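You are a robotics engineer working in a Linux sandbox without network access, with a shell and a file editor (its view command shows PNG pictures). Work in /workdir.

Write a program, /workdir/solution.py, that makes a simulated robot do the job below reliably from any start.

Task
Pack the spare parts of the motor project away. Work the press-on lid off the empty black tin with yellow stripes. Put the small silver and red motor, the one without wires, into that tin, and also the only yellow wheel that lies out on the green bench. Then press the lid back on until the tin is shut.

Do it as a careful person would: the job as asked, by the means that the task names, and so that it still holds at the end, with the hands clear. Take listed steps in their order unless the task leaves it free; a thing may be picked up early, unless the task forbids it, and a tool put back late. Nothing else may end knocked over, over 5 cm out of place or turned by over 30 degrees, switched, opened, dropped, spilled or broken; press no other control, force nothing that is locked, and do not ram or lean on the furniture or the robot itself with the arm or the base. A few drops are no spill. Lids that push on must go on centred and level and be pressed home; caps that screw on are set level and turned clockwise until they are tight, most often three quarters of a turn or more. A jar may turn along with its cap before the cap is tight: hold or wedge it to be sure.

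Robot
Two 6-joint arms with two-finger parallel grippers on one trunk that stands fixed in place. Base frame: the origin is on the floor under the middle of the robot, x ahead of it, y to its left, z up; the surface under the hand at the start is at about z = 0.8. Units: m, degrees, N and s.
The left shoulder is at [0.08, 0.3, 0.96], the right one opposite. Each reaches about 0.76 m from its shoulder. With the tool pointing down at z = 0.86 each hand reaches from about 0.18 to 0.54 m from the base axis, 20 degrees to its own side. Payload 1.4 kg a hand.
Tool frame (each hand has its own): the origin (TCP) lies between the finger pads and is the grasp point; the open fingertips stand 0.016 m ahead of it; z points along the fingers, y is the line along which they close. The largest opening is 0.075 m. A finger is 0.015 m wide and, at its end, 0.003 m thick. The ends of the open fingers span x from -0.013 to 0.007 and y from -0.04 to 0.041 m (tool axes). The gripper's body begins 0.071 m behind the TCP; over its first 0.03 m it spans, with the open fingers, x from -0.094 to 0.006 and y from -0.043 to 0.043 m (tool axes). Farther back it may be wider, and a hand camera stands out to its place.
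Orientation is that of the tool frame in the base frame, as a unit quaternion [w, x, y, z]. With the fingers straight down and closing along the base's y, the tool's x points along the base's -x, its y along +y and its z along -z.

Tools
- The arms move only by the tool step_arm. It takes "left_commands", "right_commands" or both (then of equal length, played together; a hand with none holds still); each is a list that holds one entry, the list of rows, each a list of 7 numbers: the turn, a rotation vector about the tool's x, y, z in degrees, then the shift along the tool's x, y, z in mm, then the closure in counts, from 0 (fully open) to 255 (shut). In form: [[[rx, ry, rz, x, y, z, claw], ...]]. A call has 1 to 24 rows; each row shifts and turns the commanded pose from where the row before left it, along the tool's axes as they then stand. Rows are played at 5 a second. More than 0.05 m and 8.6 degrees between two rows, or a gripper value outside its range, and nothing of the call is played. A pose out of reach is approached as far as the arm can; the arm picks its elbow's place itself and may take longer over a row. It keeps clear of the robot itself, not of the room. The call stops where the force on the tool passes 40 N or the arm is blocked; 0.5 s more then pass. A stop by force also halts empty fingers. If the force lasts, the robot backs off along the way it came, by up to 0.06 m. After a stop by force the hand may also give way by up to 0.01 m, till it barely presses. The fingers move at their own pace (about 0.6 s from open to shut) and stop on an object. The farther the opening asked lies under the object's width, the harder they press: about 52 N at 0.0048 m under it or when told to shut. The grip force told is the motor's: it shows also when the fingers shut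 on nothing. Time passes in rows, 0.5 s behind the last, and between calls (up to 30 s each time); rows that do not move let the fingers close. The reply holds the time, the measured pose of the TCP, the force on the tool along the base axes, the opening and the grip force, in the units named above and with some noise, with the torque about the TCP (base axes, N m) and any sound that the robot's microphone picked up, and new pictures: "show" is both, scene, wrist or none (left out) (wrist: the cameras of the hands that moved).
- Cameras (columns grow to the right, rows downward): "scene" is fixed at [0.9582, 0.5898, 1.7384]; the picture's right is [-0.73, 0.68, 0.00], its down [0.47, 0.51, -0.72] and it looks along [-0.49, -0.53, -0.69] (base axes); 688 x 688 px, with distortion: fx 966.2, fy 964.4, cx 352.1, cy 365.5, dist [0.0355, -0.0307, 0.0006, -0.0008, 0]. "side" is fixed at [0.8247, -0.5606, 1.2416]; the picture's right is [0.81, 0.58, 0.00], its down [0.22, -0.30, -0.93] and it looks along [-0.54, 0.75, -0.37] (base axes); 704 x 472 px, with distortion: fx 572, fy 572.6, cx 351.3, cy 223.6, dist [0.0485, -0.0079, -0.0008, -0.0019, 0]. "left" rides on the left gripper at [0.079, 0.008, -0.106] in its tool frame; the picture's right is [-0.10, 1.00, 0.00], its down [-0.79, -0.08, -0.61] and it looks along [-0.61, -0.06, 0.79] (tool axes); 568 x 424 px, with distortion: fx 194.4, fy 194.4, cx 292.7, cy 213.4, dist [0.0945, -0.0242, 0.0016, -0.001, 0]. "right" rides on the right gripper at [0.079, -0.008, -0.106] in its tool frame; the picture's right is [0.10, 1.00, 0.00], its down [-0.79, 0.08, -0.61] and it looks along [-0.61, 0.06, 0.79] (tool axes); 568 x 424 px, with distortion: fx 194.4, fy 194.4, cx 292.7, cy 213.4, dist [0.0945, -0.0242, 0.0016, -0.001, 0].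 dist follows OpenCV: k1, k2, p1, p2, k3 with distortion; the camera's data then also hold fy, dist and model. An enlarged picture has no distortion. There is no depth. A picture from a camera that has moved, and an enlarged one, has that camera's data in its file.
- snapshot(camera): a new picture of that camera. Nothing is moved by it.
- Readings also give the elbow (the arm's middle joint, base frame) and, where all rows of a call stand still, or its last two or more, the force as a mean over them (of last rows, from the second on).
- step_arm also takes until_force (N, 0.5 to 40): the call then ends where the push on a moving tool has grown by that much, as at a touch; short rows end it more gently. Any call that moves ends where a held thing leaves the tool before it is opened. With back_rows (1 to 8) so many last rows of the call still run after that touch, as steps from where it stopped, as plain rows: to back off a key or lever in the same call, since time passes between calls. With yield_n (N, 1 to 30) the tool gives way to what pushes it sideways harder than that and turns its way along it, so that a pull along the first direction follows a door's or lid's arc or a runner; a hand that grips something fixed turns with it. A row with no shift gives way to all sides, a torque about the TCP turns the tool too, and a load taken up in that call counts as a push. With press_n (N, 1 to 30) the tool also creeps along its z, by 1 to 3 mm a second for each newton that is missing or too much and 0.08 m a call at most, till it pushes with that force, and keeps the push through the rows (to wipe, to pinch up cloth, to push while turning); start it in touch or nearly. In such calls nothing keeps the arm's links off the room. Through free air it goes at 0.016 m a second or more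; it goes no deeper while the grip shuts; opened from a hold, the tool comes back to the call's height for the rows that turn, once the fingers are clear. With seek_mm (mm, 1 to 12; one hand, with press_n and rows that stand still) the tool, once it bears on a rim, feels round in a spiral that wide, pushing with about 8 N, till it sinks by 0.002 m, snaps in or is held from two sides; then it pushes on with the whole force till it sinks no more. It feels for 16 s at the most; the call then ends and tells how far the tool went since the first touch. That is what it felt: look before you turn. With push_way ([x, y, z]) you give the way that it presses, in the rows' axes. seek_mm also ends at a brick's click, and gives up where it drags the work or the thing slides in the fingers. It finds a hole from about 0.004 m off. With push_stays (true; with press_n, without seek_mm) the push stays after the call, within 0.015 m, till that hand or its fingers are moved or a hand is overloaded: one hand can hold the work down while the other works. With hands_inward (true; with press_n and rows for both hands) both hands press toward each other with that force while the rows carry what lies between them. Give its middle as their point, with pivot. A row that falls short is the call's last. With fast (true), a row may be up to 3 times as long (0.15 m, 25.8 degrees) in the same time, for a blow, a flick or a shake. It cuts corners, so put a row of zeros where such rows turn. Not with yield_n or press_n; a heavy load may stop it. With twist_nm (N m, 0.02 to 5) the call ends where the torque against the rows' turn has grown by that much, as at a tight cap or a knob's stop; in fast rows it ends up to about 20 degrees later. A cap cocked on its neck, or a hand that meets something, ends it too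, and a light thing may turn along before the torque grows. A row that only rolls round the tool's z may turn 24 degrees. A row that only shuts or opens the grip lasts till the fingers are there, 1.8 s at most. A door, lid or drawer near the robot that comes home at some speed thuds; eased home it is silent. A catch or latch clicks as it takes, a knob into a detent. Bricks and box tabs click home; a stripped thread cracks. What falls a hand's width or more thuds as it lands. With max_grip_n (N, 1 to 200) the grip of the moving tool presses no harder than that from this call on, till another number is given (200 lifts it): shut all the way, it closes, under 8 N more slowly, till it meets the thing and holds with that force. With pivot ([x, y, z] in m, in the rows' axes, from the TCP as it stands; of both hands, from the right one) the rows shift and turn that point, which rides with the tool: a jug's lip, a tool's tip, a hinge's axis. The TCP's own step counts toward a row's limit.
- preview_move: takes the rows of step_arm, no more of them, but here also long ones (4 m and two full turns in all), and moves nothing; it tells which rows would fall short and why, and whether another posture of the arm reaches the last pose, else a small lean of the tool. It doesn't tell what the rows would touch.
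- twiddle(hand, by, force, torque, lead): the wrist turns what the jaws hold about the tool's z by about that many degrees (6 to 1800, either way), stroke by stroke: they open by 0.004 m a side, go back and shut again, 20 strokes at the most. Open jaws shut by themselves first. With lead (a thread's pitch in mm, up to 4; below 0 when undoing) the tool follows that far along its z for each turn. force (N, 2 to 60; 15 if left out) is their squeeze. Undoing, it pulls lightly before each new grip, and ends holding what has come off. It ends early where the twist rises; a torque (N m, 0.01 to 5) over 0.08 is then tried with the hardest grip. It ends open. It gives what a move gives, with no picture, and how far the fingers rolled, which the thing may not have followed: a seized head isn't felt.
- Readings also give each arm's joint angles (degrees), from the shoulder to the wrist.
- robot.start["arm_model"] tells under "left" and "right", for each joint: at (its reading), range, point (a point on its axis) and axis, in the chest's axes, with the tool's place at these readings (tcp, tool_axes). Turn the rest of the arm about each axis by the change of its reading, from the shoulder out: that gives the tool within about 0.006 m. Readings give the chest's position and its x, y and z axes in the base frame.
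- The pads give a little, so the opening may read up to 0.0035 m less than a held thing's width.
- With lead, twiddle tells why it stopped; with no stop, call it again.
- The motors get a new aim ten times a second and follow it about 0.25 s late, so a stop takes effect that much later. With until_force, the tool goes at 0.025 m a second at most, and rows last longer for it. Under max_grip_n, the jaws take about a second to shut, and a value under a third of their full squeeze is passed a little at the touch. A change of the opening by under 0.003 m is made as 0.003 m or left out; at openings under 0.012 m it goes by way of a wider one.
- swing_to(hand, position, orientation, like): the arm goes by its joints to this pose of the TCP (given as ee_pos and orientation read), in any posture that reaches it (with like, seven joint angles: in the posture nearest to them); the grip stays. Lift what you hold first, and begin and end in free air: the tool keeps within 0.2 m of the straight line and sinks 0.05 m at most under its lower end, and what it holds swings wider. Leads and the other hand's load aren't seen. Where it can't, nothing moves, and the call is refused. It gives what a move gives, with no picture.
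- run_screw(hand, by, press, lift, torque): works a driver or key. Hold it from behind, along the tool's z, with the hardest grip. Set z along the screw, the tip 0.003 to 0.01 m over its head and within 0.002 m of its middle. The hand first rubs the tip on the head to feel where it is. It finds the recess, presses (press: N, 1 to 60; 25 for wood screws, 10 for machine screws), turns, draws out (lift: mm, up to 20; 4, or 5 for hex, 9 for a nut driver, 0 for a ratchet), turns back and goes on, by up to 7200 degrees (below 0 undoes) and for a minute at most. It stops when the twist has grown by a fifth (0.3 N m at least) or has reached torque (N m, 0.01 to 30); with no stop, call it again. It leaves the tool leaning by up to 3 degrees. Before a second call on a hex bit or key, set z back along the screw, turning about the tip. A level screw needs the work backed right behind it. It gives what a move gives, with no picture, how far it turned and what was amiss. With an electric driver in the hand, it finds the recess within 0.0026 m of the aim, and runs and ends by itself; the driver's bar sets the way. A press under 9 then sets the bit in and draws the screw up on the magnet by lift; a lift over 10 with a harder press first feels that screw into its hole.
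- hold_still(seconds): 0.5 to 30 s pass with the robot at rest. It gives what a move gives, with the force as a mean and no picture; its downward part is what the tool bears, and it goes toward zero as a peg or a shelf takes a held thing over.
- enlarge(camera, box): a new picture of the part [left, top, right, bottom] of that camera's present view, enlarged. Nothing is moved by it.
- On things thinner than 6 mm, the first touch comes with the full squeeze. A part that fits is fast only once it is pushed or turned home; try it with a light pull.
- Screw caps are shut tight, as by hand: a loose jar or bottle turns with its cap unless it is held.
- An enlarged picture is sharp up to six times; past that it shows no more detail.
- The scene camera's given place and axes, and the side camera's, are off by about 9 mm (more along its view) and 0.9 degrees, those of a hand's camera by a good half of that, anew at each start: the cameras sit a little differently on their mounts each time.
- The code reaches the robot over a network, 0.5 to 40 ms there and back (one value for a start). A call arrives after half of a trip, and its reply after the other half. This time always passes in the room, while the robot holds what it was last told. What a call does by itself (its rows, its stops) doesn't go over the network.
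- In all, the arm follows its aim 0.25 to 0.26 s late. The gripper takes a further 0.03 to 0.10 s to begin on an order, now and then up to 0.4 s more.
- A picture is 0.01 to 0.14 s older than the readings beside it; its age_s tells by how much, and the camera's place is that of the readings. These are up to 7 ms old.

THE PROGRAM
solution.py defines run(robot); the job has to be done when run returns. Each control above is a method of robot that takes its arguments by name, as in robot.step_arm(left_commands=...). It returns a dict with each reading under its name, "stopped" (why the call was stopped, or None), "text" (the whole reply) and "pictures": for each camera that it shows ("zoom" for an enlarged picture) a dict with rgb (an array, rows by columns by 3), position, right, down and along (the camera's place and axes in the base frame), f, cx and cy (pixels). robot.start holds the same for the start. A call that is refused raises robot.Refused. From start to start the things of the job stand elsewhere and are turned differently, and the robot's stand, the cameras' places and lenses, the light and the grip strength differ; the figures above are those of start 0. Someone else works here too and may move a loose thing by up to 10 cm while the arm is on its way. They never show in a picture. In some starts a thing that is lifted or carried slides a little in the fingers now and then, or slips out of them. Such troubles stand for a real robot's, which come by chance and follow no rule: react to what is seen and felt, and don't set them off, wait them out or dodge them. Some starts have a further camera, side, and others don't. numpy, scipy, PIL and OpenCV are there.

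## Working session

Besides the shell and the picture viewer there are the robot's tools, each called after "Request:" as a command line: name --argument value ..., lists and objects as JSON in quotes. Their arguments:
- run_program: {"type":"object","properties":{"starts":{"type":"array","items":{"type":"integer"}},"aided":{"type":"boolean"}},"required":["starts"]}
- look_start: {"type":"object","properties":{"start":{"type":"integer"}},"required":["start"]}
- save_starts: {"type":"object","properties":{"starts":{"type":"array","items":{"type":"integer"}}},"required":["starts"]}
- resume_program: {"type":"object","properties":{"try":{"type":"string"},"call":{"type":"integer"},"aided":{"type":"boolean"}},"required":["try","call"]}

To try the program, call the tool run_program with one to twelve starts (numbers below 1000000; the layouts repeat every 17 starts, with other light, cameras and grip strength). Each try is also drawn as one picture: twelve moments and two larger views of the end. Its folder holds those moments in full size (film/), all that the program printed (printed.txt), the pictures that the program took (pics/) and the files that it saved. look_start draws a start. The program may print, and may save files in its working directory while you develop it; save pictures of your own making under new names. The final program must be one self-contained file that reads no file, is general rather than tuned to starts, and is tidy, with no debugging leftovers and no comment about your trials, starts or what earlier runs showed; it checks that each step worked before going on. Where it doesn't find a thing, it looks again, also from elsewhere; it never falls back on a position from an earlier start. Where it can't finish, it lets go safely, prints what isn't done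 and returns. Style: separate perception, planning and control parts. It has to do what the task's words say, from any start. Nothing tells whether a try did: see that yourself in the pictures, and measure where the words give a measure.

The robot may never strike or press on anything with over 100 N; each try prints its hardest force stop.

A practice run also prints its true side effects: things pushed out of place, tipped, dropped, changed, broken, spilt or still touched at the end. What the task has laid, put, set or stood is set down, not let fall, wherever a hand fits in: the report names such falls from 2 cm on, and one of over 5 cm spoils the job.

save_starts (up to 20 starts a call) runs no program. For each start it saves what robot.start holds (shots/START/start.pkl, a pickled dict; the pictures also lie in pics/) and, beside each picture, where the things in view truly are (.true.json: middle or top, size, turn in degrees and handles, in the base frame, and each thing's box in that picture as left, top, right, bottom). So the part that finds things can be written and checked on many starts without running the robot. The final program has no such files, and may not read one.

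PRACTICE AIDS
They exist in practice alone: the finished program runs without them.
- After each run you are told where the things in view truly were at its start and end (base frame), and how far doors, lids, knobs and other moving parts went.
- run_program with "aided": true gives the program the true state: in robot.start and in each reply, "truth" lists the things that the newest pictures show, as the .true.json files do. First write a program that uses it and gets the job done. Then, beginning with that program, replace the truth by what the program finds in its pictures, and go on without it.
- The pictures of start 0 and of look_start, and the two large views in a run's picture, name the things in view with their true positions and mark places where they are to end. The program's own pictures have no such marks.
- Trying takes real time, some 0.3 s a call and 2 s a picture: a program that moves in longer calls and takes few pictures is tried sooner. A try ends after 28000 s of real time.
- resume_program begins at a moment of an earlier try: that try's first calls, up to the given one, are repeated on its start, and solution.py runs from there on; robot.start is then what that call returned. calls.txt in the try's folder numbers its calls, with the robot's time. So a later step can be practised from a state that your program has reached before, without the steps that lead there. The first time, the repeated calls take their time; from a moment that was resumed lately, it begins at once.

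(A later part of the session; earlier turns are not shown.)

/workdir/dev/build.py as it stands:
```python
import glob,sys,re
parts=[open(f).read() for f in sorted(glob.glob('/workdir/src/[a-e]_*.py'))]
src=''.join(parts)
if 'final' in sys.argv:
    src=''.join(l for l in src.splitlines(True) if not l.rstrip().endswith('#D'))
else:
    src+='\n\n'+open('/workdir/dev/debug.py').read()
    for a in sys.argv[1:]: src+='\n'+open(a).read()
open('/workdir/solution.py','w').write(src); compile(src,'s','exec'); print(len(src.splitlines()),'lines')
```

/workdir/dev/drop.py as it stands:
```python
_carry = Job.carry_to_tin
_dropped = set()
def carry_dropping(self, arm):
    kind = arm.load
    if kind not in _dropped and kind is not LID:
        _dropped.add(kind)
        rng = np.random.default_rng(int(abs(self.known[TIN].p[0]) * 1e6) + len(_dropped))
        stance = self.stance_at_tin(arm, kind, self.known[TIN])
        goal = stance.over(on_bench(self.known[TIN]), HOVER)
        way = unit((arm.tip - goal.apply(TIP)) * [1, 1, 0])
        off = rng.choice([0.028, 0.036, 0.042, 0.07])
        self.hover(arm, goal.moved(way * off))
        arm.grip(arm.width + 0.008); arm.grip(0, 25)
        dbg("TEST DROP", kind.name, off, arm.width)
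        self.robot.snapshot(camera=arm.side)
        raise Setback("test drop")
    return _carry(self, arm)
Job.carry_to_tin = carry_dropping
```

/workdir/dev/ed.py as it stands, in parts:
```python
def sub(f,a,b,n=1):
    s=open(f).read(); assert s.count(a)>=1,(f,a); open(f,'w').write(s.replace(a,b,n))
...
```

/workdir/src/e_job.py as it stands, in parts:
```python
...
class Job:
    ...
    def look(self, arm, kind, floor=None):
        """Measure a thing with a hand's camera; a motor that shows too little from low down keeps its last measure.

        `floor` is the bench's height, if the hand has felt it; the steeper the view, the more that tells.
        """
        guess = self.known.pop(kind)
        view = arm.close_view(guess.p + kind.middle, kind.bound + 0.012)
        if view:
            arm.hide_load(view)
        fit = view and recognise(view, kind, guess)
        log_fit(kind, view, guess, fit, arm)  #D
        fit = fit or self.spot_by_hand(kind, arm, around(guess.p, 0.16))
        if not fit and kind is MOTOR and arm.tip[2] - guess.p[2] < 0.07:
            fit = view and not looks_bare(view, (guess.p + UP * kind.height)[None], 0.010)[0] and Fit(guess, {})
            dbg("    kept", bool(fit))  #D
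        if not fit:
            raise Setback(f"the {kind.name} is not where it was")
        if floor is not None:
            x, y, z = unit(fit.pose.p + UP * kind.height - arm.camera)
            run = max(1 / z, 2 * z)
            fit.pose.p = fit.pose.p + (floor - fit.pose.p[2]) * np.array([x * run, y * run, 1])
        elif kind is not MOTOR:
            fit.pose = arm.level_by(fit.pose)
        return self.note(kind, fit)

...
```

```bash
cd /workdir && PYTHONPATH=dev python3 - <<'E'
from ed import *
sub(J,'''[None], 0.010)[0] and''','''[None], 0.012)[0] and''')
E
for f in src/*.py; do awk -v f=$f 'length>120 && !/#D$/ {print f":"NR}' $f; done; sed -n 140,545p src/b_see.py
```

```text
def fit_model(view, model, guess, slack, reaches=(20, 12, 7, 4, 2.5), play=0.3):
    """Fit a rigid edge model. `slack` is how far the pose may leave the guess (three shifts and three turns),
    and `play` how far an edge may lie from the model's (mm)."""
    state, nudges, support = np.zeros(6), np.eye(6) * 1e-5, {}
    prior, tolerance = 1 / np.square(slack), max(1.3, play * MM * view.scale(guess.p))
    for reach in np.maximum(reaches, tolerance):
        pose = guess.moved(state[:3], state[3:])
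        edges = [e for e in model(pose.inverse().apply(view.pose.p)) if len(e.points)]
        matches = [find_edge(view, pose, e, reach) for e in edges]
        if sum(len(m[0]) for m in matches) < 12:
            return Fit(pose, {})
        points, normals, found, clarity = (np.concatenate(part) for part in zip(*matches))
        trust = clarity * np.concatenate([np.full(len(m[0]), e.weight) for e, m in zip(edges, matches)])

        def misfit(x):
            return np.sum((view.project(guess.moved(x[:3], x[3:]).apply(points)) - found) * normals, 1)

        for spread in np.geomspace(reach, max(reach / 4, 0.6), 5):
            error = misfit(state)
            jacobian = np.column_stack([(misfit(state + d) - error) / 1e-5 for d in nudges])
            weights = trust / (1 + (error / spread) ** 2) ** 2 / (spread + 1) ** 2
            normal_matrix = jacobian.T @ (jacobian * weights[:, None]) + np.diag(prior)
            state -= np.linalg.solve(normal_matrix, jacobian.T @ (weights * error) + prior * state)
        good = (np.abs(misfit(state)) < tolerance) & (clarity > 0.2)
        parts = np.split(good, np.cumsum([len(m[0]) for m in matches])[:-1])
        support = {e.name: part for e, part in zip(edges, parts)}
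    return Fit(guess.moved(state[:3], state[3:]), support)


def outlines(mask, least):
    contours, _ = cv2.findContours(mask.astype(np.uint8), cv2.RETR_EXTERNAL, cv2.CHAIN_APPROX_NONE)
    return [c[:, 0].astype(np.float32) for c in contours if len(c) >= 8 and cv2.contourArea(c) >= least]


def yellow_discs(view, radius):
    """Where level yellow discs of this radius (mm) would lie; tried at several strengths, since glare pales them."""
    hue, saturation, value = cv2.split(cv2.cvtColor(cv2.GaussianBlur(view.rgb, (0, 0), 0.7), cv2.COLOR_RGB2HSV))
    yellow = (hue >= 13) & (hue <= 37) & (value > 50)
    found = []
    for outline in (c for level in (115, 80, 55, 35) for c in outlines(yellow & (saturation > level), 150)):
        if view.ray(outline)[:, 2].max() > -0.1:
            continue
        level = view.pose.p[2] - 0.1
        flat = (view.on_level(outline, level)[:, :2] / MM).astype(np.float32)
        centre, axes, _ = cv2.fitEllipse(flat)
        filled = cv2.contourArea(flat) / (np.pi / 4 * axes[0] * axes[1] + 1e-9)
        if min(axes) > 0.65 * max(axes) and 0.9 < filled < 1.1:
            way = np.array([centre[0] * MM, centre[1] * MM, level]) - view.pose.p
            breadth = np.ptp(flat @ unit(np.cross(UP, way) + 1e-9)[:2])
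            middle = view.pose.p + way * 2 * radius / breadth
            if all(np.linalg.norm(middle - other) > 0.004 for other in found):
                found.append(middle)
    return found


# ---------------------------------------------------------------- perception: the things and their shapes

SHAPE = dict(dot=[10.86, 73.32], lid=[31.7, 74.5], rim=[36.2, 70.3], band=[35.55, 65.1], foot=[36.33, 5.0],
             flank=[35.6, 0], mouth=[28.92, 66.9], dish=[12.1, 6.6], tyre=[14.88, 5.55], tread=[14.95, 0.55],
             loose_dot=[10.86, 1.8], loose_top=[31.7, 3.0], loose_foot=[31.7, 2.0])


def circle(name, channel, radial, axial=0.0, count=90, weight=1.0):
    """The level circle SHAPE[name]; the map rises `radial` outward and `axial` upward across it."""
    out = heading(np.arange(count) * 360 / count)
    return Edge(name, ring(*SHAPE[name], count), np.cross(UP, out), out * radial + UP * axial, channel, weight)


def far_half(edge, eye, sign=1):
    return edge.part(sign * np.sum((edge.points - eye)[:, :2] * edge.points[:, :2], 1) > 0)


def in_sight(edge, eye, cylinders):
    """The part of an edge that no upright cylinder (radius, bottom, top) hides from the eye."""
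    keep = np.ones(len(edge.points), bool)
    way = eye - edge.points
    for radius, bottom, top in np.array(cylinders) * MM:
        ends = np.sort((np.array([bottom, top]) - edge.points[:, 2:]) / (way[:, 2:] + 1e-12), 1)
        low, high = np.clip(ends, 0, 1).T
        nearest = -np.sum(edge.points[:, :2] * way[:, :2], 1) / np.sum(way[:, :2] ** 2, 1)
        passing = edge.points[:, :2] + np.clip(nearest, low, high)[:, None] * way[:, :2]
        keep &= (high <= low) | (np.linalg.norm(passing, axis=1) > radius)
    return edge.part(keep)


def sight_radius(edge, eye, height):
    """How far from the axis (mm) the lines of sight to an edge pass this height (mm)."""
    return apart(eye + (edge.points - eye) * ((height * MM - eye[2]) / (edge.points[:, 2:] - eye[2])), 0) / MM


def flanks(eye, radius, heights):
    """The two straight outlines of an upright cylinder."""
    spread = np.degrees(np.arccos(min(radius * MM / np.hypot(*eye[:2]), 1.0)))
    out = heading(bearing(eye) + np.repeat([-spread, spread], len(heights)))
    points = (out * radius + np.outer(np.tile(heights, 2), UP)) * MM
    return Edge("flank", points, np.tile(UP, (len(out), 1)), out, "bench", 0.5)


def tin_body(eye):
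    collar = (37.5, 67.0, 71.0)
    return [
        circle("rim", "bench", 1, count=120),
        in_sight(circle("band", "warm", 0, -1), eye, [(35.0, 0, 69.5), (36.6, 68.0, 71.0)]),
        in_sight(circle("foot", "bench", 1, weight=0.5), eye, [(35.6, 4, 69), collar]),
        in_sight(flanks(eye, SHAPE["flank"][0], np.arange(10, 60, 2.0)), eye, [collar]),
    ]


def open_tin(eye):
    mouth = circle("mouth", "warm", -1)
    return tin_body(eye) + [mouth.part(sight_radius(mouth, eye, 71) < 32)]


def shut_tin(eye):
    rim, *rest = tin_body(eye)
    lid = circle("lid", "bench", 1)
    return [in_sight(rim, eye, [(32.5, 71.5, 75.0)]), *rest, lid.part(sight_radius(lid, eye, 70) > 37.2),
            circle("dot", "warm", -1, count=60, weight=2.0)]


def loose_lid(eye):
    return [circle("loose_dot", "warm", -1, count=60, weight=2.0),
            far_half(circle("loose_top", "bench", 1), eye), far_half(circle("loose_foot", "bench", 1), eye, -1)]


def wheel(eye):
    return [circle("dish", "light", -1, count=60, weight=2.0),
            far_half(circle("tyre", "bench", 1), eye), far_half(circle("tread", "bench", 1), eye, -1)]


def lid_dot(_eye):
    return [circle("dot", "warm", -1, count=60)]


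def crisp_dot(_eye):
    """Colour bleeds out of an over-exposed dot, which brightness does not."""
    return [circle("dot", "warm", -1, count=60, weight=0.1), circle("dot", "light", 0, count=60)]


def standing_slack(lean):
    """The slack of a round thing that may lean by about this much (radians)."""
    return [0.015, 0.015, 0.015, lean, lean, 1e-4]


def fits_from(view, model, guesses, disc, lean=0.06, play=0.3):
    """Fits that start from the yellow discs near the first guess and from the guesses, best first."""
    radius, height = SHAPE[disc]
    discs = [Pose(middle - guesses[0].axis * height * MM, guesses[0].R) for middle in yellow_discs(view, radius)]
    seeds = [d for d in discs if np.linalg.norm(d.p - guesses[0].p) < 0.06][:2] + guesses
    fits = [fit_model(view, model, seed, standing_slack(lean), play=play) for seed in seeds]
    return sorted((f for f in fits if f.pose.angle_to(guesses[0]) < 4 * np.degrees(lean)), key=lambda f: -f.quality)


def lid_on_tin(view, guesses):
    """The tin and a lid that lies on it, each fitted by itself; the fit's `offset` is the lid's from its home."""
    for dot in fits_from(view, lid_dot, guesses, "dot", 0.02)[:1]:
        if dot.share("dot") > 0.7:
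            dot.pose = fit_model(view, crisp_dot, dot.pose, standing_slack(0.02), (2.5, 2)).pose
            beside = view.without(dot.pose.apply(np.vstack([ring(32.5, z, 24) for z in (71.5, 75)])))
            fits = [fit_model(beside, tin_body, guess, standing_slack(0.03)) for guess in guesses + [dot.pose]]
            body, middle = max(fits, key=lambda f: f.quality), UP * SHAPE["dot"][1] * MM
            offset = dot.pose.apply(middle) - body.pose.apply(middle)
            on_top = apart(offset, 0) < 0.036 and abs(offset[2]) < 0.008
            if on_top and body.share("band") > 0.5 and body.share("rim", "foot") > 0.4:
                return Fit(body.pose, {**body.support, **dot.support}, offset)
    return None


def inspect_tin(view, guesses):
    """The tin; its fit has an `offset` if the lid is on it, and none if it is open."""
    for fit in fits_from(view, shut_tin, guesses, "dot"):
        tall = fit.share("band", "flank") > 0.3 or fit.share("foot") > 0.5
        if tall and fit.share("dot") > 0.7 and fit.share("rim") > 0.45:
            parts = lid_on_tin(view, [fit.pose])
            if parts and np.linalg.norm(parts.offset) > 0.001:
                return parts
            return Fit(fit.pose, fit.support, parts.offset if parts else np.zeros(3))
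    for fit in fits_from(view, open_tin, guesses, "mouth"):
        inside = view.project(fit.pose.apply(ring(19, 67, 24)))
        golden = view.sample("yellow", inside)[view.shows(inside)]
        hollow = len(golden) < 8 or golden.mean() > 0.65
        if hollow and fit.share("rim") > 0.45 and max(fit.share("mouth"), fit.share("band")) > 0.5:
            return lid_on_tin(view, [fit.pose]) or fit
    return lid_on_tin(view, guesses)


def inspect_lid(view, guesses):
    fits = fits_from(view, loose_lid, guesses, "loose_dot", 0.1, play=0.8)
    return next((f for f in fits if f.share("loose_dot") > 0.6 and f.share("loose_top", "loose_foot") > 0.3), None)


def inspect_wheel(view, guesses):
    for fit in fits_from(view, wheel, guesses, "dish", play=0.8):
        dish, tyre = (view.colour("warm", fit.pose.apply(ring(r, 6))).mean() for r in (9, 13.4))
        if fit.share("dish") > 0.6 and fit.share("tyre", "tread") > 0.4 and dish > tyre + 0.1:
            return fit
    return None


def prism(ends, radius, angles):
    """Corners of a part of the motor, whose x runs from the shaft to the red cap; angles go round that axis."""
    angles = np.radians(angles)
    return np.array([[x, radius * np.cos(a), 7.6 + radius * np.sin(a)] for x in ends for a in angles]) * MM


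FLATTED = (-50, -25, 0, 25, 50, 130, 155, 180, 205, 230)
MOTOR_CAN = prism((-11.75, 7.05), 9.4, FLATTED)
MOTOR_CAP = prism((7.05, 11.75), 9.4, FLATTED)
MOTOR_ROOF = prism((-11.75, 7.05), 9.4, (39, 50, 130, 141))
MOTOR_HALO = prism((-12, 19), 11, FLATTED)
MOTOR_NOSE = prism((-13.5, -11.75), 3, range(0, 360, 45)), prism((-20.7, -11.75), 1.3, range(0, 360, 60))


def inspect_motor(view, guesses):
    """Match the motor's red cap, roof and shaft as regions; its sides only mirror the bench."""
    fits = (match_motor(view, guess) for guess in guesses)
    return max((f for f in fits if f and not has_amber_cap(view, f.pose)), key=lambda f: f.quality, default=None)


def has_amber_cap(view, motor):
    """That is what tells the wired motor from the spare one."""
    hull = cv2.convexHull(view.project(motor.apply(MOTOR_HALO)).astype(np.int32))
    halo = cv2.fillConvexPoly(np.zeros_like(view.hidden), hull, 1) > 0
    return np.sum(view.maps["yellow"][halo] > 0.99) > 0.13 * halo.sum()


def overlap(a, b):
    return np.minimum(a, b).sum() / (np.maximum(a, b).sum() + 1)


def match_motor(view, guess):
    pixels, zoom = 112, 1.6 / MM / view.scale(guess.p)
    corner = view.project(guess.p + UP * 0.008) - pixels / 2 / zoom
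    warp = np.array([[zoom, 0, -zoom * corner[0]], [0, zoom, -zoom * corner[1]]])
    seen = 1 - view.hidden.astype(np.float32)
    solid = (1 - view.maps["green"]) * np.clip(4 * view.maps["light"] - 0.3, 0.3, 1)
    red, solid, seen = (cv2.warpAffine(m * seen, warp, (pixels, pixels)) for m in (view.maps["red"], solid, 1))

    def region(pose, corners):
        hull = cv2.convexHull(((view.project(pose.apply(corners)) - corner) * zoom * 16).astype(np.int32))
        mask = cv2.fillConvexPoly(np.zeros((pixels, pixels), np.uint8), hull, 255, cv2.LINE_8, 4)
        return mask / np.float32(255) * seen

    def regions(pose):
        eye, clear = pose.inverse().apply(view.pose.p), 1 - region(pose, MOTOR_CAN)
        cap = region(pose, MOTOR_CAP) * (clear if eye[0] < 0.007 else 1)
        nose = np.maximum(*(region(pose, part) for part in MOTOR_NOSE)) * (clear if eye[0] > -0.012 else 1)
        return cap, np.max([cap, nose, region(pose, MOTOR_ROOF)], 0)

    def score(pose):
        cap, whole = regions(pose)
        agreement = (cap * (2.5 * red - 1)).sum() + (whole * (2 * solid - 1)).sum()
        return agreement / 1000 - 0.02 * ((pose.p[2] - guess.p[2]) / 0.01) ** 2

    starts = [guess]
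    for patch, along in ((red, 0.010), (solid, 0.0)):
        if patch.sum() > 25:
            pixel = np.array([patch.sum(0), patch.sum(1)]) @ np.arange(pixels) / patch.sum() / zoom + corner
            foot = view.on_level(pixel, guess.p[2] + 0.012) - UP * 0.012
            starts += [Pose(foot - heading(yaw) * along, yawed(yaw)) for yaw in range(0, 360, 15)]
    best = max(starts, key=score)
    away, level = unit(best.p - view.pose.p) * 4, score(best)
    for step in np.array([2, 1, 0.5, 0.25]) * MM:
        for _ in range(8):
            moves = [(way * step, 0 * UP) for way in (best.R[:, 0], best.R[:, 1], away)]
            moves += [(best.R[:, 1] * step * pivot, UP * step * 60) for pivot in (-0.6, 0)]
            trials = [best.moved(sign * shift, sign * spin) for shift, spin in moves for sign in (-1, 1)]
            scores = [score(trial) for trial in trials]
            if max(scores) <= level:
                break
            best, level = trials[np.argmax(scores)], max(scores)
    cap, whole = regions(best)
    near = cv2.dilate(whole, np.ones((15, 15), np.uint8))
    cap_match, outline = overlap(cap, red * near), overlap(whole, solid * near)
    fit = Fit(best, {"cap": np.full(8, cap_match), "outline": np.full(8, outline)})
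    return fit if outline > 0.65 or outline > 0.5 and cap_match > 0.3 or outline > 0.3 and cap_match > 0.7 else None


@dataclass(frozen=True)
class Kind:
    """A thing of the job. `marks` are circles that bear its colour, `body` circles that lie within its outline;
    `proof` names the shares of its fit that tell it from other things where it is not expected."""
    name: str
    radius: float
    height: float
    colour: str
    marks: tuple
    body: tuple
    inspect: Callable
    proof: tuple = ()

    @property
    def middle(self):
        return UP * self.height / 2

    @property
    def bound(self):
        return np.hypot(self.radius, self.height / 2)


TIN = Kind("tin", 0.0365, 0.075, "yellow", ((4, 72), (36, 63)), ((30, 72), (30, 38), (30, 8)), inspect_tin)
LID = Kind("lid", 0.0355, 0.004, "yellow", ((4, 2),), ((14, 2), (26, 2)), inspect_lid)
WHEEL = Kind("wheel", 0.015, 0.007, "yellow", ((5, 6),), ((6, 6), (12, 5)), inspect_wheel)
MOTOR = Kind("motor", 0.017, 0.016, "red", ((10, 13),), ((3, 15),), inspect_motor, (("cap", 0.55), ("outline", 0.70)))


def candidates(view, kind, places, count):
    """Those of the places where this picture most looks like the thing, best first."""
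    places = places[view.shows(view.project(places + kind.middle))]
    marks = np.sort(view.colour(kind.colour, places[:, None] + np.vstack([ring(*m) for m in kind.marks])), 1)
    mark = marks[:, -2:].mean(1)
    places, mark = places[mark > 0.1], mark[mark > 0.1]
    body = view.project(places[:, None] + np.vstack([ring(*b) for b in kind.body]))
    solid = np.mean((1 - view.sample("green", body)) * np.where(view.shows(body), 1, 0.5), 1)
    sight = unit(places + kind.middle - view.pose.p)
    across = unit(np.cross(sight, UP) + 1e-9)
    halo = ring((kind.bound + 0.008) / MM, 0, 16)[:, :2] @ np.stack([across, np.cross(sight, across)], 1)
    free = view.colour("green", (places + kind.middle)[:, None] + halo).mean(1)
    score = np.sqrt(mark) * solid ** 2 * free
    found = []
    while len(found) < count and score.max(initial=0) > 0.12:
        found.append(standing(places[score.argmax()]))
        score[apart(places, found[-1].p) < kind.bound + 0.01] = 0
    return found


def recognise(view, kind, guess):
    """The thing's fit in a close view of about the right place, or None."""
    span = (-kind.bound - 0.015, kind.bound + 0.015)
    places = bench_grid(span, span, 0.002) - UP * BENCH + guess.p
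    others = [c for c in candidates(view, kind, places, 1) if apart(c.p, guess.p) > 0.002]
    return kind.inspect(view, [guess] + others)


def is_proven(view, kind, fit):
    """A thing that has look-alikes counts only where it is wholly in view and fits well."""
    whole = view.shows(view.project(fit.pose.apply(ring(kind.radius / MM, kind.height / MM)))).all()
    return all(whole and fit.share(name) > least for name, least in kind.proof)


def best_of(fits):
    """The best of these fits; the rest is not looked at once one is beyond doubt."""
    best = None
    for fit in filter(None, fits):
        best = fit if best is None or fit.quality > best.quality else best
        if best.quality > 0.75:
            break
    return best


def looks_bare(view, places, radius):
    """For each place, whether the bench is seen bare this far round it."""
    disc = np.vstack([ring(r, 0, int(r) + 1) for r in np.arange(0, radius / MM + 1, 6)])
    return (view.colour("green", places[:, None] + disc) > 0.3).mean(1) > 0.99


# ---------------------------------------------------------------- perception: the hand's own fingers

TIP = np.array([0.0, 0.0, 0.016])
FINGER_SECTIONS = ((0, -5, 2.7), (24, -31, 7), (43, -51, 14), (55, -72, 19), (62, -95, 21))


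def finger_solids(width):
    """Each finger's corners in the tool frame, from its sections (back from the tip, far edge, thickness)."""
    return [np.array([[x, side * (width / MM / 2 + y), 16 - back] for back, far, thick in FINGER_SECTIONS
                      for x in (6, far) for y in (0, thick)]) * MM for side in (-1, 1)]


def fingertips(width):
    def model(_eye):
        back, edges = np.arange(2.0, 20.0, 0.75), []
        for name, side in (("minus", -1), ("plus", 1)):
            outer = [[6.0, side * (width / MM / 2 + 2.67 + 0.18 * b), 16 - b] for b in back]
            apex = [[6.0, side * (width / MM / 2 + y), 15.6] for y in np.linspace(1.3, 1.9, 8)]
            edges += [Edge(name, np.array(outer) * MM, np.tile([0, side * 0.18, -1.0], (len(outer), 1)),
                           np.tile([0, side, 0.0], (len(outer), 1)), "bench"),
                      Edge(name + " tip", np.array(apex) * MM, np.tile([0, 1.0, 0], (8, 1)),
                           np.tile(UP, (8, 1)), "bench")]
        return edges
    return model


def find_fingertips(view, tool, width):
    """The tool's pose as this hand's camera sees it against the bench, or None."""
    grid = np.stack(np.meshgrid(*[np.arange(-85, 86)] * 2), -1).reshape(-1, 2)
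    rays = []
    for side in (-1, 1):
        y = side * (width / MM / 2 + np.array([1.6, 2.0, 2.4, 2.8, 3.5, 1.6, 3.8, 4.4, 5.0, 6.2, -1.0]))
        z = [14.8, 13.0, 10.0, 6.0, 0.0, 17.2, 15.0, 11.0, 7.0, 0.0, 16.5]
        probes = view.project(tool.apply(np.column_stack([np.full(11, 6.0), y, z]) * MM))
        bench = np.minimum(view.sample("bench", probes[None] + grid[:, None]), 0.6)
        best = np.argmax(bench @ [-2, -1, -1, -1, -1, 2, 1, 1, 1, 0.5, 0.5])
        rays.append(unit(view.ray(probes[0] + grid[best])))
    normal = unit(np.cross(*rays))
    across = unit(tool.R[:, 1] - normal * (normal @ tool.R[:, 1]))
    axes = turn(np.cross(tool.R[:, 1], across)) @ tool.R
    feet = [ray / np.linalg.norm(ray - across * (ray @ across)) for ray in rays]
    distance = (width + 3.2 * MM) / max((feet[1] - feet[0]) @ across, 1e-3)
    middle = view.pose.p + distance * (feet[0] + feet[1]) / 2
    guess = Pose(middle - axes @ np.array([6.0, 0, 14.8]) * MM, axes)
    fit = fit_model(view, fingertips(width), guess, [0.01] * 3 + [0.005] * 3, (7, 4, 2.5))
    trusted = all(fit.share(name) > 0.6 for name in ("minus", "plus", "minus tip", "plus tip"))
    return fit.pose if trusted and np.linalg.norm(fit.pose.p - tool.p) < 0.025 else None
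```

```bash
cd /workdir && python3 dev/build.py dev/drop.py
```

```text
1709 lines
```

Request:
run_program --starts '[211,250,251,252,253,254]'

```text
start 211: the program ran to its end; ended at 610 s after 693 calls; force stops 0; side effects: none; picture: runs/046_start211/film.png
truly, at the start (base frame, m): empty wax polish tin middle [0.437, 0.023, 0.835], turned 123.0 degrees; spare motor middle [0.515, -0.102, 0.808], turned -90.0 degrees; push-on toy wheel middle [0.479, 0.146, 0.803], turned -20.0 degrees; red spare motor shaft middle [0.515, -0.121, 0.807], turned to 0.0 degrees (shut 0.0, open 360.0); wood offcut middle [0.63, -0.39, 0.805], turned -75.0 degrees; lid middle [0.437, 0.023, 0.873], turned 123.0 degrees; lolly stick middle [0.603, 0.475, 0.801], turned -92.0 degrees; white motor lead middle [0.664, -0.202, 0.809]; wood offcut middle [0.615, -0.48, 0.805], turned -35.0 degrees; lolly stick middle [0.625, 0.49, 0.801], turned -87.0 degrees; blue motor lead middle [0.683, -0.206, 0.809]; sawn pine block middle [0.7, -0.335, 0.81], turned 5.0 degrees; wired motor middle [0.675, -0.173, 0.808], turned 90.0 degrees; hot glue stick middle [0.717, 0.42, 0.803], turned 4.0 degrees; red push-in terminal middle [0.757, -0.259, 0.809], turned to 0.0 degrees (shut 0.0, open 90.0); black push-in terminal middle [0.757, -0.241, 0.809], turned to 0.0 degrees (shut 0.0, open 90.0)
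truly, at the end (base frame, m): empty wax polish tin middle [0.512, 0.0, 0.835], turned 124.0 degrees; lolly stick middle [0.603, 0.475, 0.801], turned -92.0 degrees; wood offcut middle [0.63, -0.39, 0.805], turned -75.0 degrees; wood offcut middle [0.615, -0.48, 0.805], turned -35.0 degrees; lolly stick middle [0.625, 0.49, 0.801], turned -87.0 degrees; hot glue stick middle [0.679, 0.431, 0.803], turned -171.0 degrees; sawn pine block middle [0.7, -0.335, 0.81], turned 5.0 degrees; hot glue stick middle [0.696, 0.415, 0.803], turned 177.0 degrees; sanding block middle [0.66, -0.58, 0.815], turned -10.0 degrees; blue motor lead middle [0.683, -0.206, 0.809]; lid middle [0.512, 0.0, 0.873], turned 93.0 degrees; hot glue stick middle [0.717, 0.42, 0.803], turned 4.0 degrees; wired motor middle [0.675, -0.173, 0.808], turned 90.0 degrees; wood offcut middle [0.725, -0.47, 0.804], turned 5.0 degrees
truly, parts that move: red spare motor shaft turns from 0 (shut) to 360 (open) degrees: 0 at the start, -0.2 to 0 on the way, -0.2 at the end; red push-in terminal turns from 0 (shut) to 90 (open) degrees: 0 at the start, 0 to 0 on the way, 0 at the end; black push-in terminal turns from 0 (shut) to 90 (open) degrees: 0 at the start, 0 to 0 on the way, 0 at the end; pinwheel pin turns from 0 (shut) to 360 (open) degrees: 0 at the start, 0 to 0 on the way, 0 at the end; wired motor shaft turns from 0 (shut) to 360 (open) degrees: 0 at the start, 0 to 0 on the way, 0 at the end; battery box switch slides from 0 (shut) to 8 (open) mm: -0 at the start, -0 to -0 on the way, -0 at the end
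d 97 foot 95 flank 100 dot 100
[670]   seat offset [0.42 1.17 2.39]
[673]     see tin #194 [509.6   4.3 812.6] lean 0.2 rim 100 band 97 foot 100 flank 100 dot 100
[673]   lid offset [0.39 1.07 0.73]
[685]   press 5 [-1.6   1.69 75.14]
[686]   press 12 [-2.73  0.24 72.  ]
[687]     heard snap
[687]   press 18 [-3.31 -0.3  68.45]
[691]     see tin #195 [508.    5.6 811.9] lean 0.1 rim 100 band 100 foot 98 flank 100 dot 100
[691]   lid offset [ 0.58  0.92 -0.57]
[691] DONE pressing the lid on
The parts are packed and the tin is shut.
calls 693 t 609.9 looks 153 place: n 64 iters 0.6 unsettled 7
.........................................................................................................................................................................................................................................................................................................................................................................................................................................................................................................................................................................................................................................................................................................................................................................................................................................................................................................................................................................................................................................................................................................................................................................................................................................................................................................................................................................................................................................................................................................................................................................................................................................................................................................................................................................................................................................................................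...................................................................................................

start 250: the program ran to its end; ended at 315 s after 386 calls; force stops 0; side effects: wheel on the floor; picture: runs/046_start250/film.png
truly, at the start (base frame, m): empty wax polish tin middle [0.377, 0.163, 0.835], turned 0.0 degrees; spare motor middle [0.415, -0.052, 0.808], turned -90.0 degrees; push-on toy wheel middle [0.281, 0.179, 0.803], turned 69.0 degrees; lid middle [0.377, 0.163, 0.873], turned 0.0 degrees; wood offcut middle [0.53, -0.34, 0.805], turned -75.0 degrees; wood offcut middle [0.515, -0.43, 0.805], turned -35.0 degrees; white motor lead end middle [0.552, -0.179, 0.801], turned 26.0 degrees; sawn pine block middle [0.6, -0.285, 0.81], turned 5.0 degrees; lolly stick middle [0.503, 0.525, 0.801], turned -92.0 degrees; wired motor middle [0.575, -0.123, 0.808], turned 90.0 degrees; hot glue stick middle [0.579, 0.481, 0.803], turned -171.0 degrees; toy phone bottle middle [0.568, 0.097, 0.81], turned 87.0 degrees; lolly stick middle [0.525, 0.54, 0.801], turned -87.0 degrees; red push-in terminal middle [0.657, -0.209, 0.809], turned to 0.0 degrees (shut 0.0, open 90.0); sanding block middle [0.56, -0.53, 0.815], turned -10.0 degrees; black push-in terminal middle [0.657, -0.191, 0.809], turned to 0.0 degrees (shut 0.0, open 90.0)
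truly, at the end (base frame, m): empty wax polish tin middle [0.377, 0.163, 0.835], turned -3.0 degrees; lid middle [0.377, 0.163, 0.873], turned -9.0 degrees; wood offcut middle [0.515, -0.43, 0.805], turned -35.0 degrees; wood offcut middle [0.53, -0.34, 0.805], turned -75.0 degrees; lolly stick middle [0.503, 0.525, 0.801], turned -92.0 degrees; lolly stick middle [0.525, 0.54, 0.801], turned -87.0 degrees; sanding block middle [0.56, -0.53, 0.815], turned -10.0 degrees; hot glue stick middle [0.579, 0.481, 0.803], turned -171.0 degrees; sawn pine block middle [0.6, -0.285, 0.81], turned 5.0 degrees; hot glue stick middle [0.596, 0.465, 0.803], turned 177.0 degrees; white motor lead end middle [0.552, -0.179, 0.801], turned 26.0 degrees; hot glue stick middle [0.617, 0.47, 0.803], turned 4.0 degrees; wired motor middle [0.575, -0.123, 0.808], turned 90.0 degrees; toy phone bottle middle [0.568, 0.097, 0.81], turned 87.0 degrees; red push-in terminal middle [0.657, -0.209, 0.809], turned to 0.0 degrees (shut 0.0, open 90.0); black push-in terminal middle [0.657, -0.191, 0.809], turned to 0.0 degrees (shut 0.0, open 90.0)
truly, parts that move: red push-in terminal turns from 0 (shut) to 90 (open) degrees: 0 at the start, 0 to 0 on the way, 0 at the end; black push-in terminal turns from 0 (shut) to 90 (open) degrees: 0 at the start, 0 to 0 on the way, 0 at the end; battery box switch slides from 0 (shut) to 8 (open) mm: -0 at the start, -0 to -0 on the way, -0 at the end; red spare motor shaft turns from 0 (shut) to 360 (open) degrees: 0 at the start, 0 to 0 on the way, -0 at the end; pinwheel pin turns from 0 (shut) to 360 (open) degrees: 0 at the start, 0 to 0 on the way, 0 at the end; wired motor shaft turns from 0 (shut) to 360 (open) degrees: 0 at the start, 0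 to 0 on the way, 0 at the end; glue gun trigger slides from 0 (shut) to 12 (open) mm: -0 at the start, -0 to -0 on the way, -0 at the end
set [ 0.15 -0.55  3.91]
[366]     see tin #189 [375.7 161.9 803.2] lean 0.1 rim 96 band 100 foot 81 flank 72 dot 100
[366]   lid offset [-0.36  0.12  1.66]
[377]   press 5 [ 1.01  1.85 75.43]
[378]   press 12 [ 0.04  1.75 74.51]
[379]   press 18 [-1.04  1.85 73.38]
[380]     heard snap
[380]   press 24 [-3.36  2.72 71.  ]
[384]     see tin #190 [375.7 162.4 803. ] lean 0.1 rim 96 band 100 foot 83 flank 66 lid 100 dot 100
[384]   lid offset [-0.25 -0.06  0.35]
[384] DONE pressing the lid on
The parts are packed and the tin is shut.
calls 386 t 314.9 looks 137 place: n 25 iters 0.7 unsettled 0
..............................................................................................................................................................................................................................................................................................................................................................................................................................................................................................................................................................................................................................................................................................................................................................................................................................................................................................................................................................................................................................................................................................................................................................................................................................................................................................................................................................................................................................................................................................................................................................................................................................................................................................................................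..............................................................................................................................................................................................................................................

start 251: the program ran to its end; ended at 297 s after 336 calls; force stops 0; side effects: none; picture: runs/046_start251/film.png
truly, at the start (base frame, m): empty wax polish tin middle [0.338, 0.078, 0.835], turned 163.0 degrees; spare motor middle [0.465, -0.102, 0.808], turned -90.0 degrees; push-on toy wheel middle [0.474, 0.262, 0.803], turned -37.0 degrees; wood offcut middle [0.58, -0.39, 0.805], turned -75.0 degrees; lid middle [0.338, 0.078, 0.873], turned 163.0 degrees; white motor lead middle [0.614, -0.202, 0.809]; lolly stick middle [0.553, 0.475, 0.801], turned -92.0 degrees; wood offcut middle [0.565, -0.48, 0.805], turned -35.0 degrees; blue motor lead middle [0.633, -0.206, 0.809]; sawn pine block middle [0.65, -0.335, 0.81], turned 5.0 degrees; wired motor middle [0.625, -0.173, 0.808], turned 90.0 degrees; lolly stick middle [0.575, 0.49, 0.801], turned -87.0 degrees; hot glue stick middle [0.629, 0.431, 0.803], turned -171.0 degrees; hot glue stick middle [0.646, 0.415, 0.803], turned 177.0 degrees; hot glue stick middle [0.667, 0.42, 0.803], turned 4.0 degrees; red push-in terminal middle [0.707, -0.259, 0.809], turned to 0.0 degrees (shut 0.0, open 90.0)
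truly, at the end (base frame, m): empty wax polish tin middle [0.337, 0.078, 0.835], turned 165.0 degrees; lolly stick middle [0.553, 0.475, 0.801], turned -92.0 degrees; wood offcut middle [0.58, -0.39, 0.805], turned -75.0 degrees; wood offcut middle [0.565, -0.48, 0.805], turned -35.0 degrees; lid middle [0.337, 0.078, 0.873], turned -166.0 degrees; lolly stick middle [0.575, 0.49, 0.801], turned -87.0 degrees; hot glue stick middle [0.629, 0.431, 0.803], turned -171.0 degrees; hot glue stick middle [0.646, 0.415, 0.803], turned 177.0 degrees; sawn pine block middle [0.65, -0.335, 0.81], turned 5.0 degrees; hot glue stick middle [0.667, 0.42, 0.803], turned 4.0 degrees; sanding block middle [0.61, -0.58, 0.815], turned -10.0 degrees; wired motor middle [0.625, -0.173, 0.808], turned 90.0 degrees; wood offcut middle [0.675, -0.47, 0.804], turned 5.0 degrees; red push-in terminal middle [0.707, -0.259, 0.809], turned to 0.0 degrees (shut 0.0, open 90.0); plywood base board middle [0.61, 0.65, 0.804], turned -86.0 degrees; hot glue stick middle [0.75, 0.431, 0.82], turned 0.0 degrees
truly, parts that move: red push-in terminal turns from 0 (shut) to 90 (open) degrees: 0 at the start, 0 to 0 on the way, 0 at the end; black push-in terminal turns from 0 (shut) to 90 (open) degrees: 0 at the start, 0 to 0 on the way, 0 at the end; battery box switch slides from 0 (shut) to 8 (open) mm: -0 at the start, -0 to -0 on the way, -0 at the end; red spare motor shaft turns from 0 (shut) to 360 (open) degrees: 0 at the start, 0 to 0 on the way, 0 at the end; wired motor shaft turns from 0 (shut) to 360 (open) degrees: 0 at the start, 0 to 0 on the way, 0 at the end; pinwheel pin turns from 0 (shut) to 360 (open) degrees: 0 at the start, 0 to 0 on the way, 0 at the end
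 98 flank 89 dot 100
[316]   seat offset [-0.48 -0.53  2.44]
[319]     see tin #166 [337.   79.3 803.4] lean 0.1 rim 79 band 100 foot 98 flank 89 dot 100
[319]   lid offset [ 0.42 -0.42  0.46]
[328]   press 5 [ 1.47  0.95 74.89]
[329]   press 12 [ 0.94  1.18 73.98]
[330]     heard snap
[330]   press 18 [ 0.26  1.8  72.35]
[334]     see tin #167 [336.7  79.  803.5] lean 0.2 rim 82 band 100 foot 98 flank 89 lid 100 dot 100
[334]   lid offset [ 0.61 -0.31 -0.66]
[334] DONE pressing the lid on
The parts are packed and the tin is shut.
calls 336 t 296.9 looks 116 place: n 21 iters 0.7 unsettled 0
.........................................................................................................................................................................................................................................................................................................................................................................................................................................................................................................................................................................................................................................................................................................................................................................................................................................................................................................................................................................................................................................................................................................................................................................................................................................................................................................................................................................................................................................................................................................................................................................................................................................................................................................................................................................................................................................................................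...................................................................................................

start 252: the program ran to its end; ended at 347 s after 404 calls; force stops 0; side effects: none; picture: runs/046_start252/film.png
truly, at the start (base frame, m): empty wax polish tin middle [0.387, 0.078, 0.835], turned 1.0 degrees; spare motor middle [0.515, -0.102, 0.808], turned -90.0 degrees; push-on toy wheel middle [0.481, 0.235, 0.803], turned -160.0 degrees; lid middle [0.387, 0.078, 0.873], turned 1.0 degrees; red spare motor shaft middle [0.515, -0.121, 0.807], turned to 0.0 degrees (shut 0.0, open 360.0); wood offcut middle [0.63, -0.39, 0.805], turned -75.0 degrees; lolly stick middle [0.603, 0.475, 0.801], turned -92.0 degrees; wood offcut middle [0.615, -0.48, 0.805], turned -35.0 degrees; white motor lead middle [0.664, -0.202, 0.809]; lolly stick middle [0.625, 0.49, 0.801], turned -87.0 degrees; blue motor lead middle [0.683, -0.206, 0.809]; sawn pine block middle [0.7, -0.335, 0.81], turned 5.0 degrees; wired motor middle [0.675, -0.173, 0.808], turned 90.0 degrees; toy phone bottle middle [0.668, 0.047, 0.81], turned 87.0 degrees; red push-in terminal middle [0.757, -0.259, 0.809], turned to 0.0 degrees (shut 0.0, open 90.0); black push-in terminal middle [0.757, -0.241, 0.809], turned to 0.0 degrees (shut 0.0, open 90.0)
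truly, at the end (base frame, m): empty wax polish tin middle [0.388, 0.078, 0.835], turned 1.0 degrees; lid middle [0.388, 0.078, 0.873], turned -19.0 degrees; lolly stick middle [0.603, 0.475, 0.801], turned -92.0 degrees; wood offcut middle [0.63, -0.39, 0.805], turned -75.0 degrees; wood offcut middle [0.615, -0.48, 0.805], turned -35.0 degrees; lolly stick middle [0.625, 0.49, 0.801], turned -87.0 degrees; hot glue stick middle [0.679, 0.431, 0.803], turned -171.0 degrees; hot glue stick middle [0.696, 0.415, 0.803], turned 177.0 degrees; sawn pine block middle [0.7, -0.335, 0.81], turned 5.0 degrees; sanding block middle [0.66, -0.58, 0.815], turned -10.0 degrees; hot glue stick middle [0.717, 0.42, 0.803], turned 4.0 degrees; wired motor middle [0.675, -0.173, 0.808], turned 90.0 degrees; wood offcut middle [0.725, -0.47, 0.804], turned 5.0 degrees
truly, parts that move: red spare motor shaft turns from 0 (shut) to 360 (open) degrees: 0 at the start, -3 to 0 on the way, -3 at the end; red push-in terminal turns from 0 (shut) to 90 (open) degrees: 0 at the start, 0 to 0 on the way, 0 at the end; black push-in terminal turns from 0 (shut) to 90 (open) degrees: 0 at the start, 0 to 0 on the way, 0 at the end; pinwheel pin turns from 0 (shut) to 360 (open) degrees: 0 at the start, 0 to 0 on the way, 0 at the end; wired motor shaft turns from 0 (shut) to 360 (open) degrees: 0 at the start, 0 to 0 on the way, 0 at the end; battery box switch slides from 0 (shut) to 8 (open) mm: -0 at the start, -0 to -0 on the way, -0 at the end; glue gun trigger slides from 0 (shut) to 12 (open) mm: -0 at the start, -0 to -0 on the way, -0 at the end
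set [ 0.23 -0.11  3.06]
[390]     see tin #189 [382.7  80.4 803. ] lean 0.1 rim 80 band 100 foot 95 flank 98 dot 100
[390]   lid offset [ 0.37 -0.54  0.71]
[395]   press 5 [ 1.04 -2.12 74.39]
[396]   press 12 [ 1.12 -1.18 73.28]
[397]   press 18 [ 0.44 -0.65 71.73]
[398]     heard snap
[398]   press 24 [-1.85  1.33 68.68]
[402]     see tin #190 [382.6  80.4 802.5] lean 0.2 rim 81 band 100 foot 88 flank 98 lid 100 dot 100
[402]   lid offset [ 0.2  -0.27 -0.43]
[402] DONE pressing the lid on
The parts are packed and the tin is shut.
calls 404 t 347.0 looks 139 place: n 26 iters 0.7 unsettled 1
.........................................................................................................................................................................................................................................................................................................................................................................................................................................................................................................................................................................................................................................................................................................................................................................................................................................................................................................................................................................................................................................................................................................................................................................................................................................................................................................................................................................................................................................................................................................................................................................................................................................................................................................................................................................................................................................................................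...................................................................................................

start 253: the program ran to its end; ended at 300 s after 318 calls; force stops 0; side effects: none; picture: runs/046_start253/film.png
truly, at the start (base frame, m): empty wax polish tin middle [0.471, 0.061, 0.835], turned 35.0 degrees; spare motor middle [0.415, -0.102, 0.808], turned -90.0 degrees; push-on toy wheel middle [0.43, 0.313, 0.803], turned -123.0 degrees; wood offcut middle [0.53, -0.39, 0.805], turned -75.0 degrees; sawn pine block middle [0.6, -0.335, 0.81], turned 5.0 degrees; blue motor lead middle [0.583, -0.206, 0.809]; lolly stick middle [0.503, 0.475, 0.801], turned -92.0 degrees; wood offcut middle [0.515, -0.48, 0.805], turned -35.0 degrees; wired motor middle [0.575, -0.173, 0.808], turned 90.0 degrees; hot glue stick middle [0.579, 0.431, 0.803], turned -171.0 degrees; hot glue stick middle [0.596, 0.415, 0.803], turned 177.0 degrees; lolly stick middle [0.525, 0.49, 0.801], turned -87.0 degrees; lid middle [0.471, 0.061, 0.873], turned 35.0 degrees; hot glue stick middle [0.617, 0.42, 0.803], turned 4.0 degrees; red push-in terminal middle [0.657, -0.259, 0.809], turned to 0.0 degrees (shut 0.0, open 90.0); black push-in terminal middle [0.657, -0.241, 0.809], turned to 0.0 degrees (shut 0.0, open 90.0)
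truly, at the end (base frame, m): empty wax polish tin middle [0.47, 0.062, 0.835], turned 35.0 degrees; wood offcut middle [0.53, -0.39, 0.805], turned -75.0 degrees; lolly stick middle [0.503, 0.475, 0.801], turned -92.0 degrees; wood offcut middle [0.515, -0.48, 0.805], turned -35.0 degrees; lolly stick middle [0.525, 0.49, 0.801], turned -87.0 degrees; hot glue stick middle [0.579, 0.431, 0.803], turned -171.0 degrees; sawn pine block middle [0.6, -0.335, 0.81], turned 5.0 degrees; hot glue stick middle [0.596, 0.415, 0.803], turned 177.0 degrees; hot glue stick middle [0.617, 0.42, 0.803], turned 4.0 degrees; blue motor lead middle [0.583, -0.206, 0.809]; sanding block middle [0.56, -0.58, 0.815], turned -10.0 degrees; wired motor middle [0.575, -0.173, 0.808], turned 90.0 degrees; wood offcut middle [0.625, -0.47, 0.804], turned 5.0 degrees; lid middle [0.47, 0.062, 0.873], turned 31.0 degrees; red push-in terminal middle [0.657, -0.259, 0.809], turned to 0.0 degrees (shut 0.0, open 90.0); black push-in terminal middle [0.657, -0.241, 0.809], turned to 0.0 degrees (shut 0.0, open 90.0)
truly, parts that move: red push-in terminal turns from 0 (shut) to 90 (open) degrees: 0 at the start, 0 to 0 on the way, 0 at the end; black push-in terminal turns from 0 (shut) to 90 (open) degrees: 0 at the start, 0 to 0 on the way, 0 at the end; battery box switch slides from 0 (shut) to 8 (open) mm: -0 at the start, -0 to -0 on the way, -0 at the end; red spare motor shaft turns from 0 (shut) to 360 (open) degrees: 0 at the start, 0 to 0 on the way, -0 at the end; pinwheel pin turns from 0 (shut) to 360 (open) degrees: 0 at the start, 0 to 0 on the way, 0 at the end; wired motor shaft turns from 0 (shut) to 360 (open) degrees: 0 at the start, 0 to 0 on the way, 0 at the end
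802.4] lean 0.1 rim 88 band 100 foot 86 flank 100 dot 100
[299]   seat offset [ 0.3  -0.31  2.39]
[302]     see tin #110 [471.8  62.1 803. ] lean 0.1 rim 79 band 100 foot 90 flank 100 dot 100
[302]   lid offset [ 0.32 -0.35  0.98]
[311]   press 5 [ 1.88 -1.29 74.63]
[312]     heard snap
[312]   press 12 [ 0.45 -1.19 72.4 ]
[316]     see tin #111 [472.7  63.6 803.1] lean 0.1 rim 81 band 100 foot 83 flank 100 lid 33 dot 100
[316]   lid offset [ 0.52 -0.45 -0.72]
[316] DONE pressing the lid on
The parts are packed and the tin is shut.
calls 318 t 300.2 looks 80 place: n 31 iters 0.7 unsettled 0
.........................................................................................................................................................................................................................................................................................................................................................................................................................................................................................................................................................................................................................................................................................................................................................................................................................................................................................................................................................................................................................................................................................................................................................................................................................................................................................................................................................................................................................................................................................................................................................................................................................................................................................................................................................................................................................................................................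...................................................................................................

start 254: the program ran to its end; ended at 318 s after 388 calls; force stops 0; side effects: none; picture: runs/046_start254/film.png
truly, at the start (base frame, m): empty wax polish tin middle [0.481, 0.085, 0.835], turned -42.0 degrees; spare motor middle [0.465, -0.102, 0.808], turned -90.0 degrees; push-on toy wheel middle [0.399, 0.147, 0.803], turned -174.0 degrees; red spare motor shaft middle [0.465, -0.121, 0.807], turned to 0.0 degrees (shut 0.0, open 360.0); wood offcut middle [0.58, -0.39, 0.805], turned -75.0 degrees; lid middle [0.481, 0.085, 0.873], turned -42.0 degrees; white motor lead middle [0.614, -0.202, 0.809]; lolly stick middle [0.553, 0.475, 0.801], turned -92.0 degrees; blue motor lead middle [0.633, -0.206, 0.809]; sawn pine block middle [0.65, -0.335, 0.81], turned 5.0 degrees; wired motor middle [0.625, -0.173, 0.808], turned 90.0 degrees; lolly stick middle [0.575, 0.49, 0.801], turned -87.0 degrees; red push-in terminal middle [0.707, -0.259, 0.809], turned to 0.0 degrees (shut 0.0, open 90.0); black push-in terminal middle [0.707, -0.241, 0.809], turned to 0.0 degrees (shut 0.0, open 90.0); battery box switch middle [0.726, -0.25, 0.83], slid to -0.0 (shut 0.0, open 0.008); toy phone bottle middle [0.618, 0.047, 0.81], turned 87.0 degrees
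truly, at the end (base frame, m): empty wax polish tin middle [0.482, 0.085, 0.835], turned -42.0 degrees; spare motor middle [0.497, 0.015, 0.81], turned -82.0 degrees; lolly stick middle [0.553, 0.475, 0.801], turned -92.0 degrees; wood offcut middle [0.58, -0.39, 0.805], turned -75.0 degrees; wood offcut middle [0.565, -0.48, 0.805], turned -35.0 degrees; lolly stick middle [0.575, 0.49, 0.801], turned -87.0 degrees; lid middle [0.482, 0.085, 0.873], turned -20.0 degrees; hot glue stick middle [0.629, 0.431, 0.803], turned -171.0 degrees; hot glue stick middle [0.646, 0.415, 0.803], turned 177.0 degrees; sawn pine block middle [0.65, -0.335, 0.81], turned 5.0 degrees; hot glue stick middle [0.667, 0.42, 0.803], turned 4.0 degrees; blue motor lead middle [0.633, -0.206, 0.809]; sanding block middle [0.61, -0.58, 0.815], turned -10.0 degrees; wired motor middle [0.625, -0.173, 0.808], turned 90.0 degrees; wood offcut middle [0.675, -0.47, 0.804], turned 5.0 degrees; red spare motor shaft middle [0.478, 0.012, 0.81], turned to 0.0 degrees (shut 0.0, open 360.0)
truly, parts that move: red spare motor shaft turns from 0 (shut) to 360 (open) degrees: 0 at the start, 0 to 0 on the way, 0 at the end; red push-in terminal turns from 0 (shut) to 90 (open) degrees: 0 at the start, 0 to 0 on the way, 0 at the end; black push-in terminal turns from 0 (shut) to 90 (open) degrees: 0 at the start, 0 to 0 on the way, 0 at the end; battery box switch slides from 0 (shut) to 8 (open) mm: -0 at the start, -0 to -0 on the way, -0 at the end; pinwheel pin turns from 0 (shut) to 360 (open) degrees: 0 at the start, 0 to 0 on the way, 0 at the end; wired motor shaft turns from 0 (shut) to 360 (open) degrees: 0 at the start, 0 to 0 on the way, 0 at the end
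ffset [-0.53 -0.28  2.64]
[372]     see tin #193 [479.4  83.5 803.3] lean 0.1 rim 89 band 100 foot 93 flank 84 dot 100
[372]   lid offset [ 0.08 -0.37  1.38]
[379]   press 5 [ 2.22  0.31 74.85]
[380]   press 12 [ 1.53  0.15 73.41]
[381]   press 18 [ 0.84  0.46 71.68]
[382]     heard snap
[382]   press 24 [-1.45  1.   69.85]
[386]     see tin #194 [479.6  84.6 803.1] lean 0.1 rim 88 band 100 foot 83 flank 86 lid 0 dot 100
[386]   lid offset [-0.09 -0.06  0.21]
[386] DONE pressing the lid on
The parts are packed and the tin is shut.
calls 388 t 318.2 looks 141 place: n 23 iters 0.7 unsettled 0
.........................................................................................................................................................................................................................................................................................................................................................................................................................................................................................................................................................................................................................................................................................................................................................................................................................................................................................................................................................................................................................................................................................................................................................................................................................................................................................................................................................................................................................................................................................................................................................................................................................................................................................................................................................................................................................................................................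...................................................................................................
```

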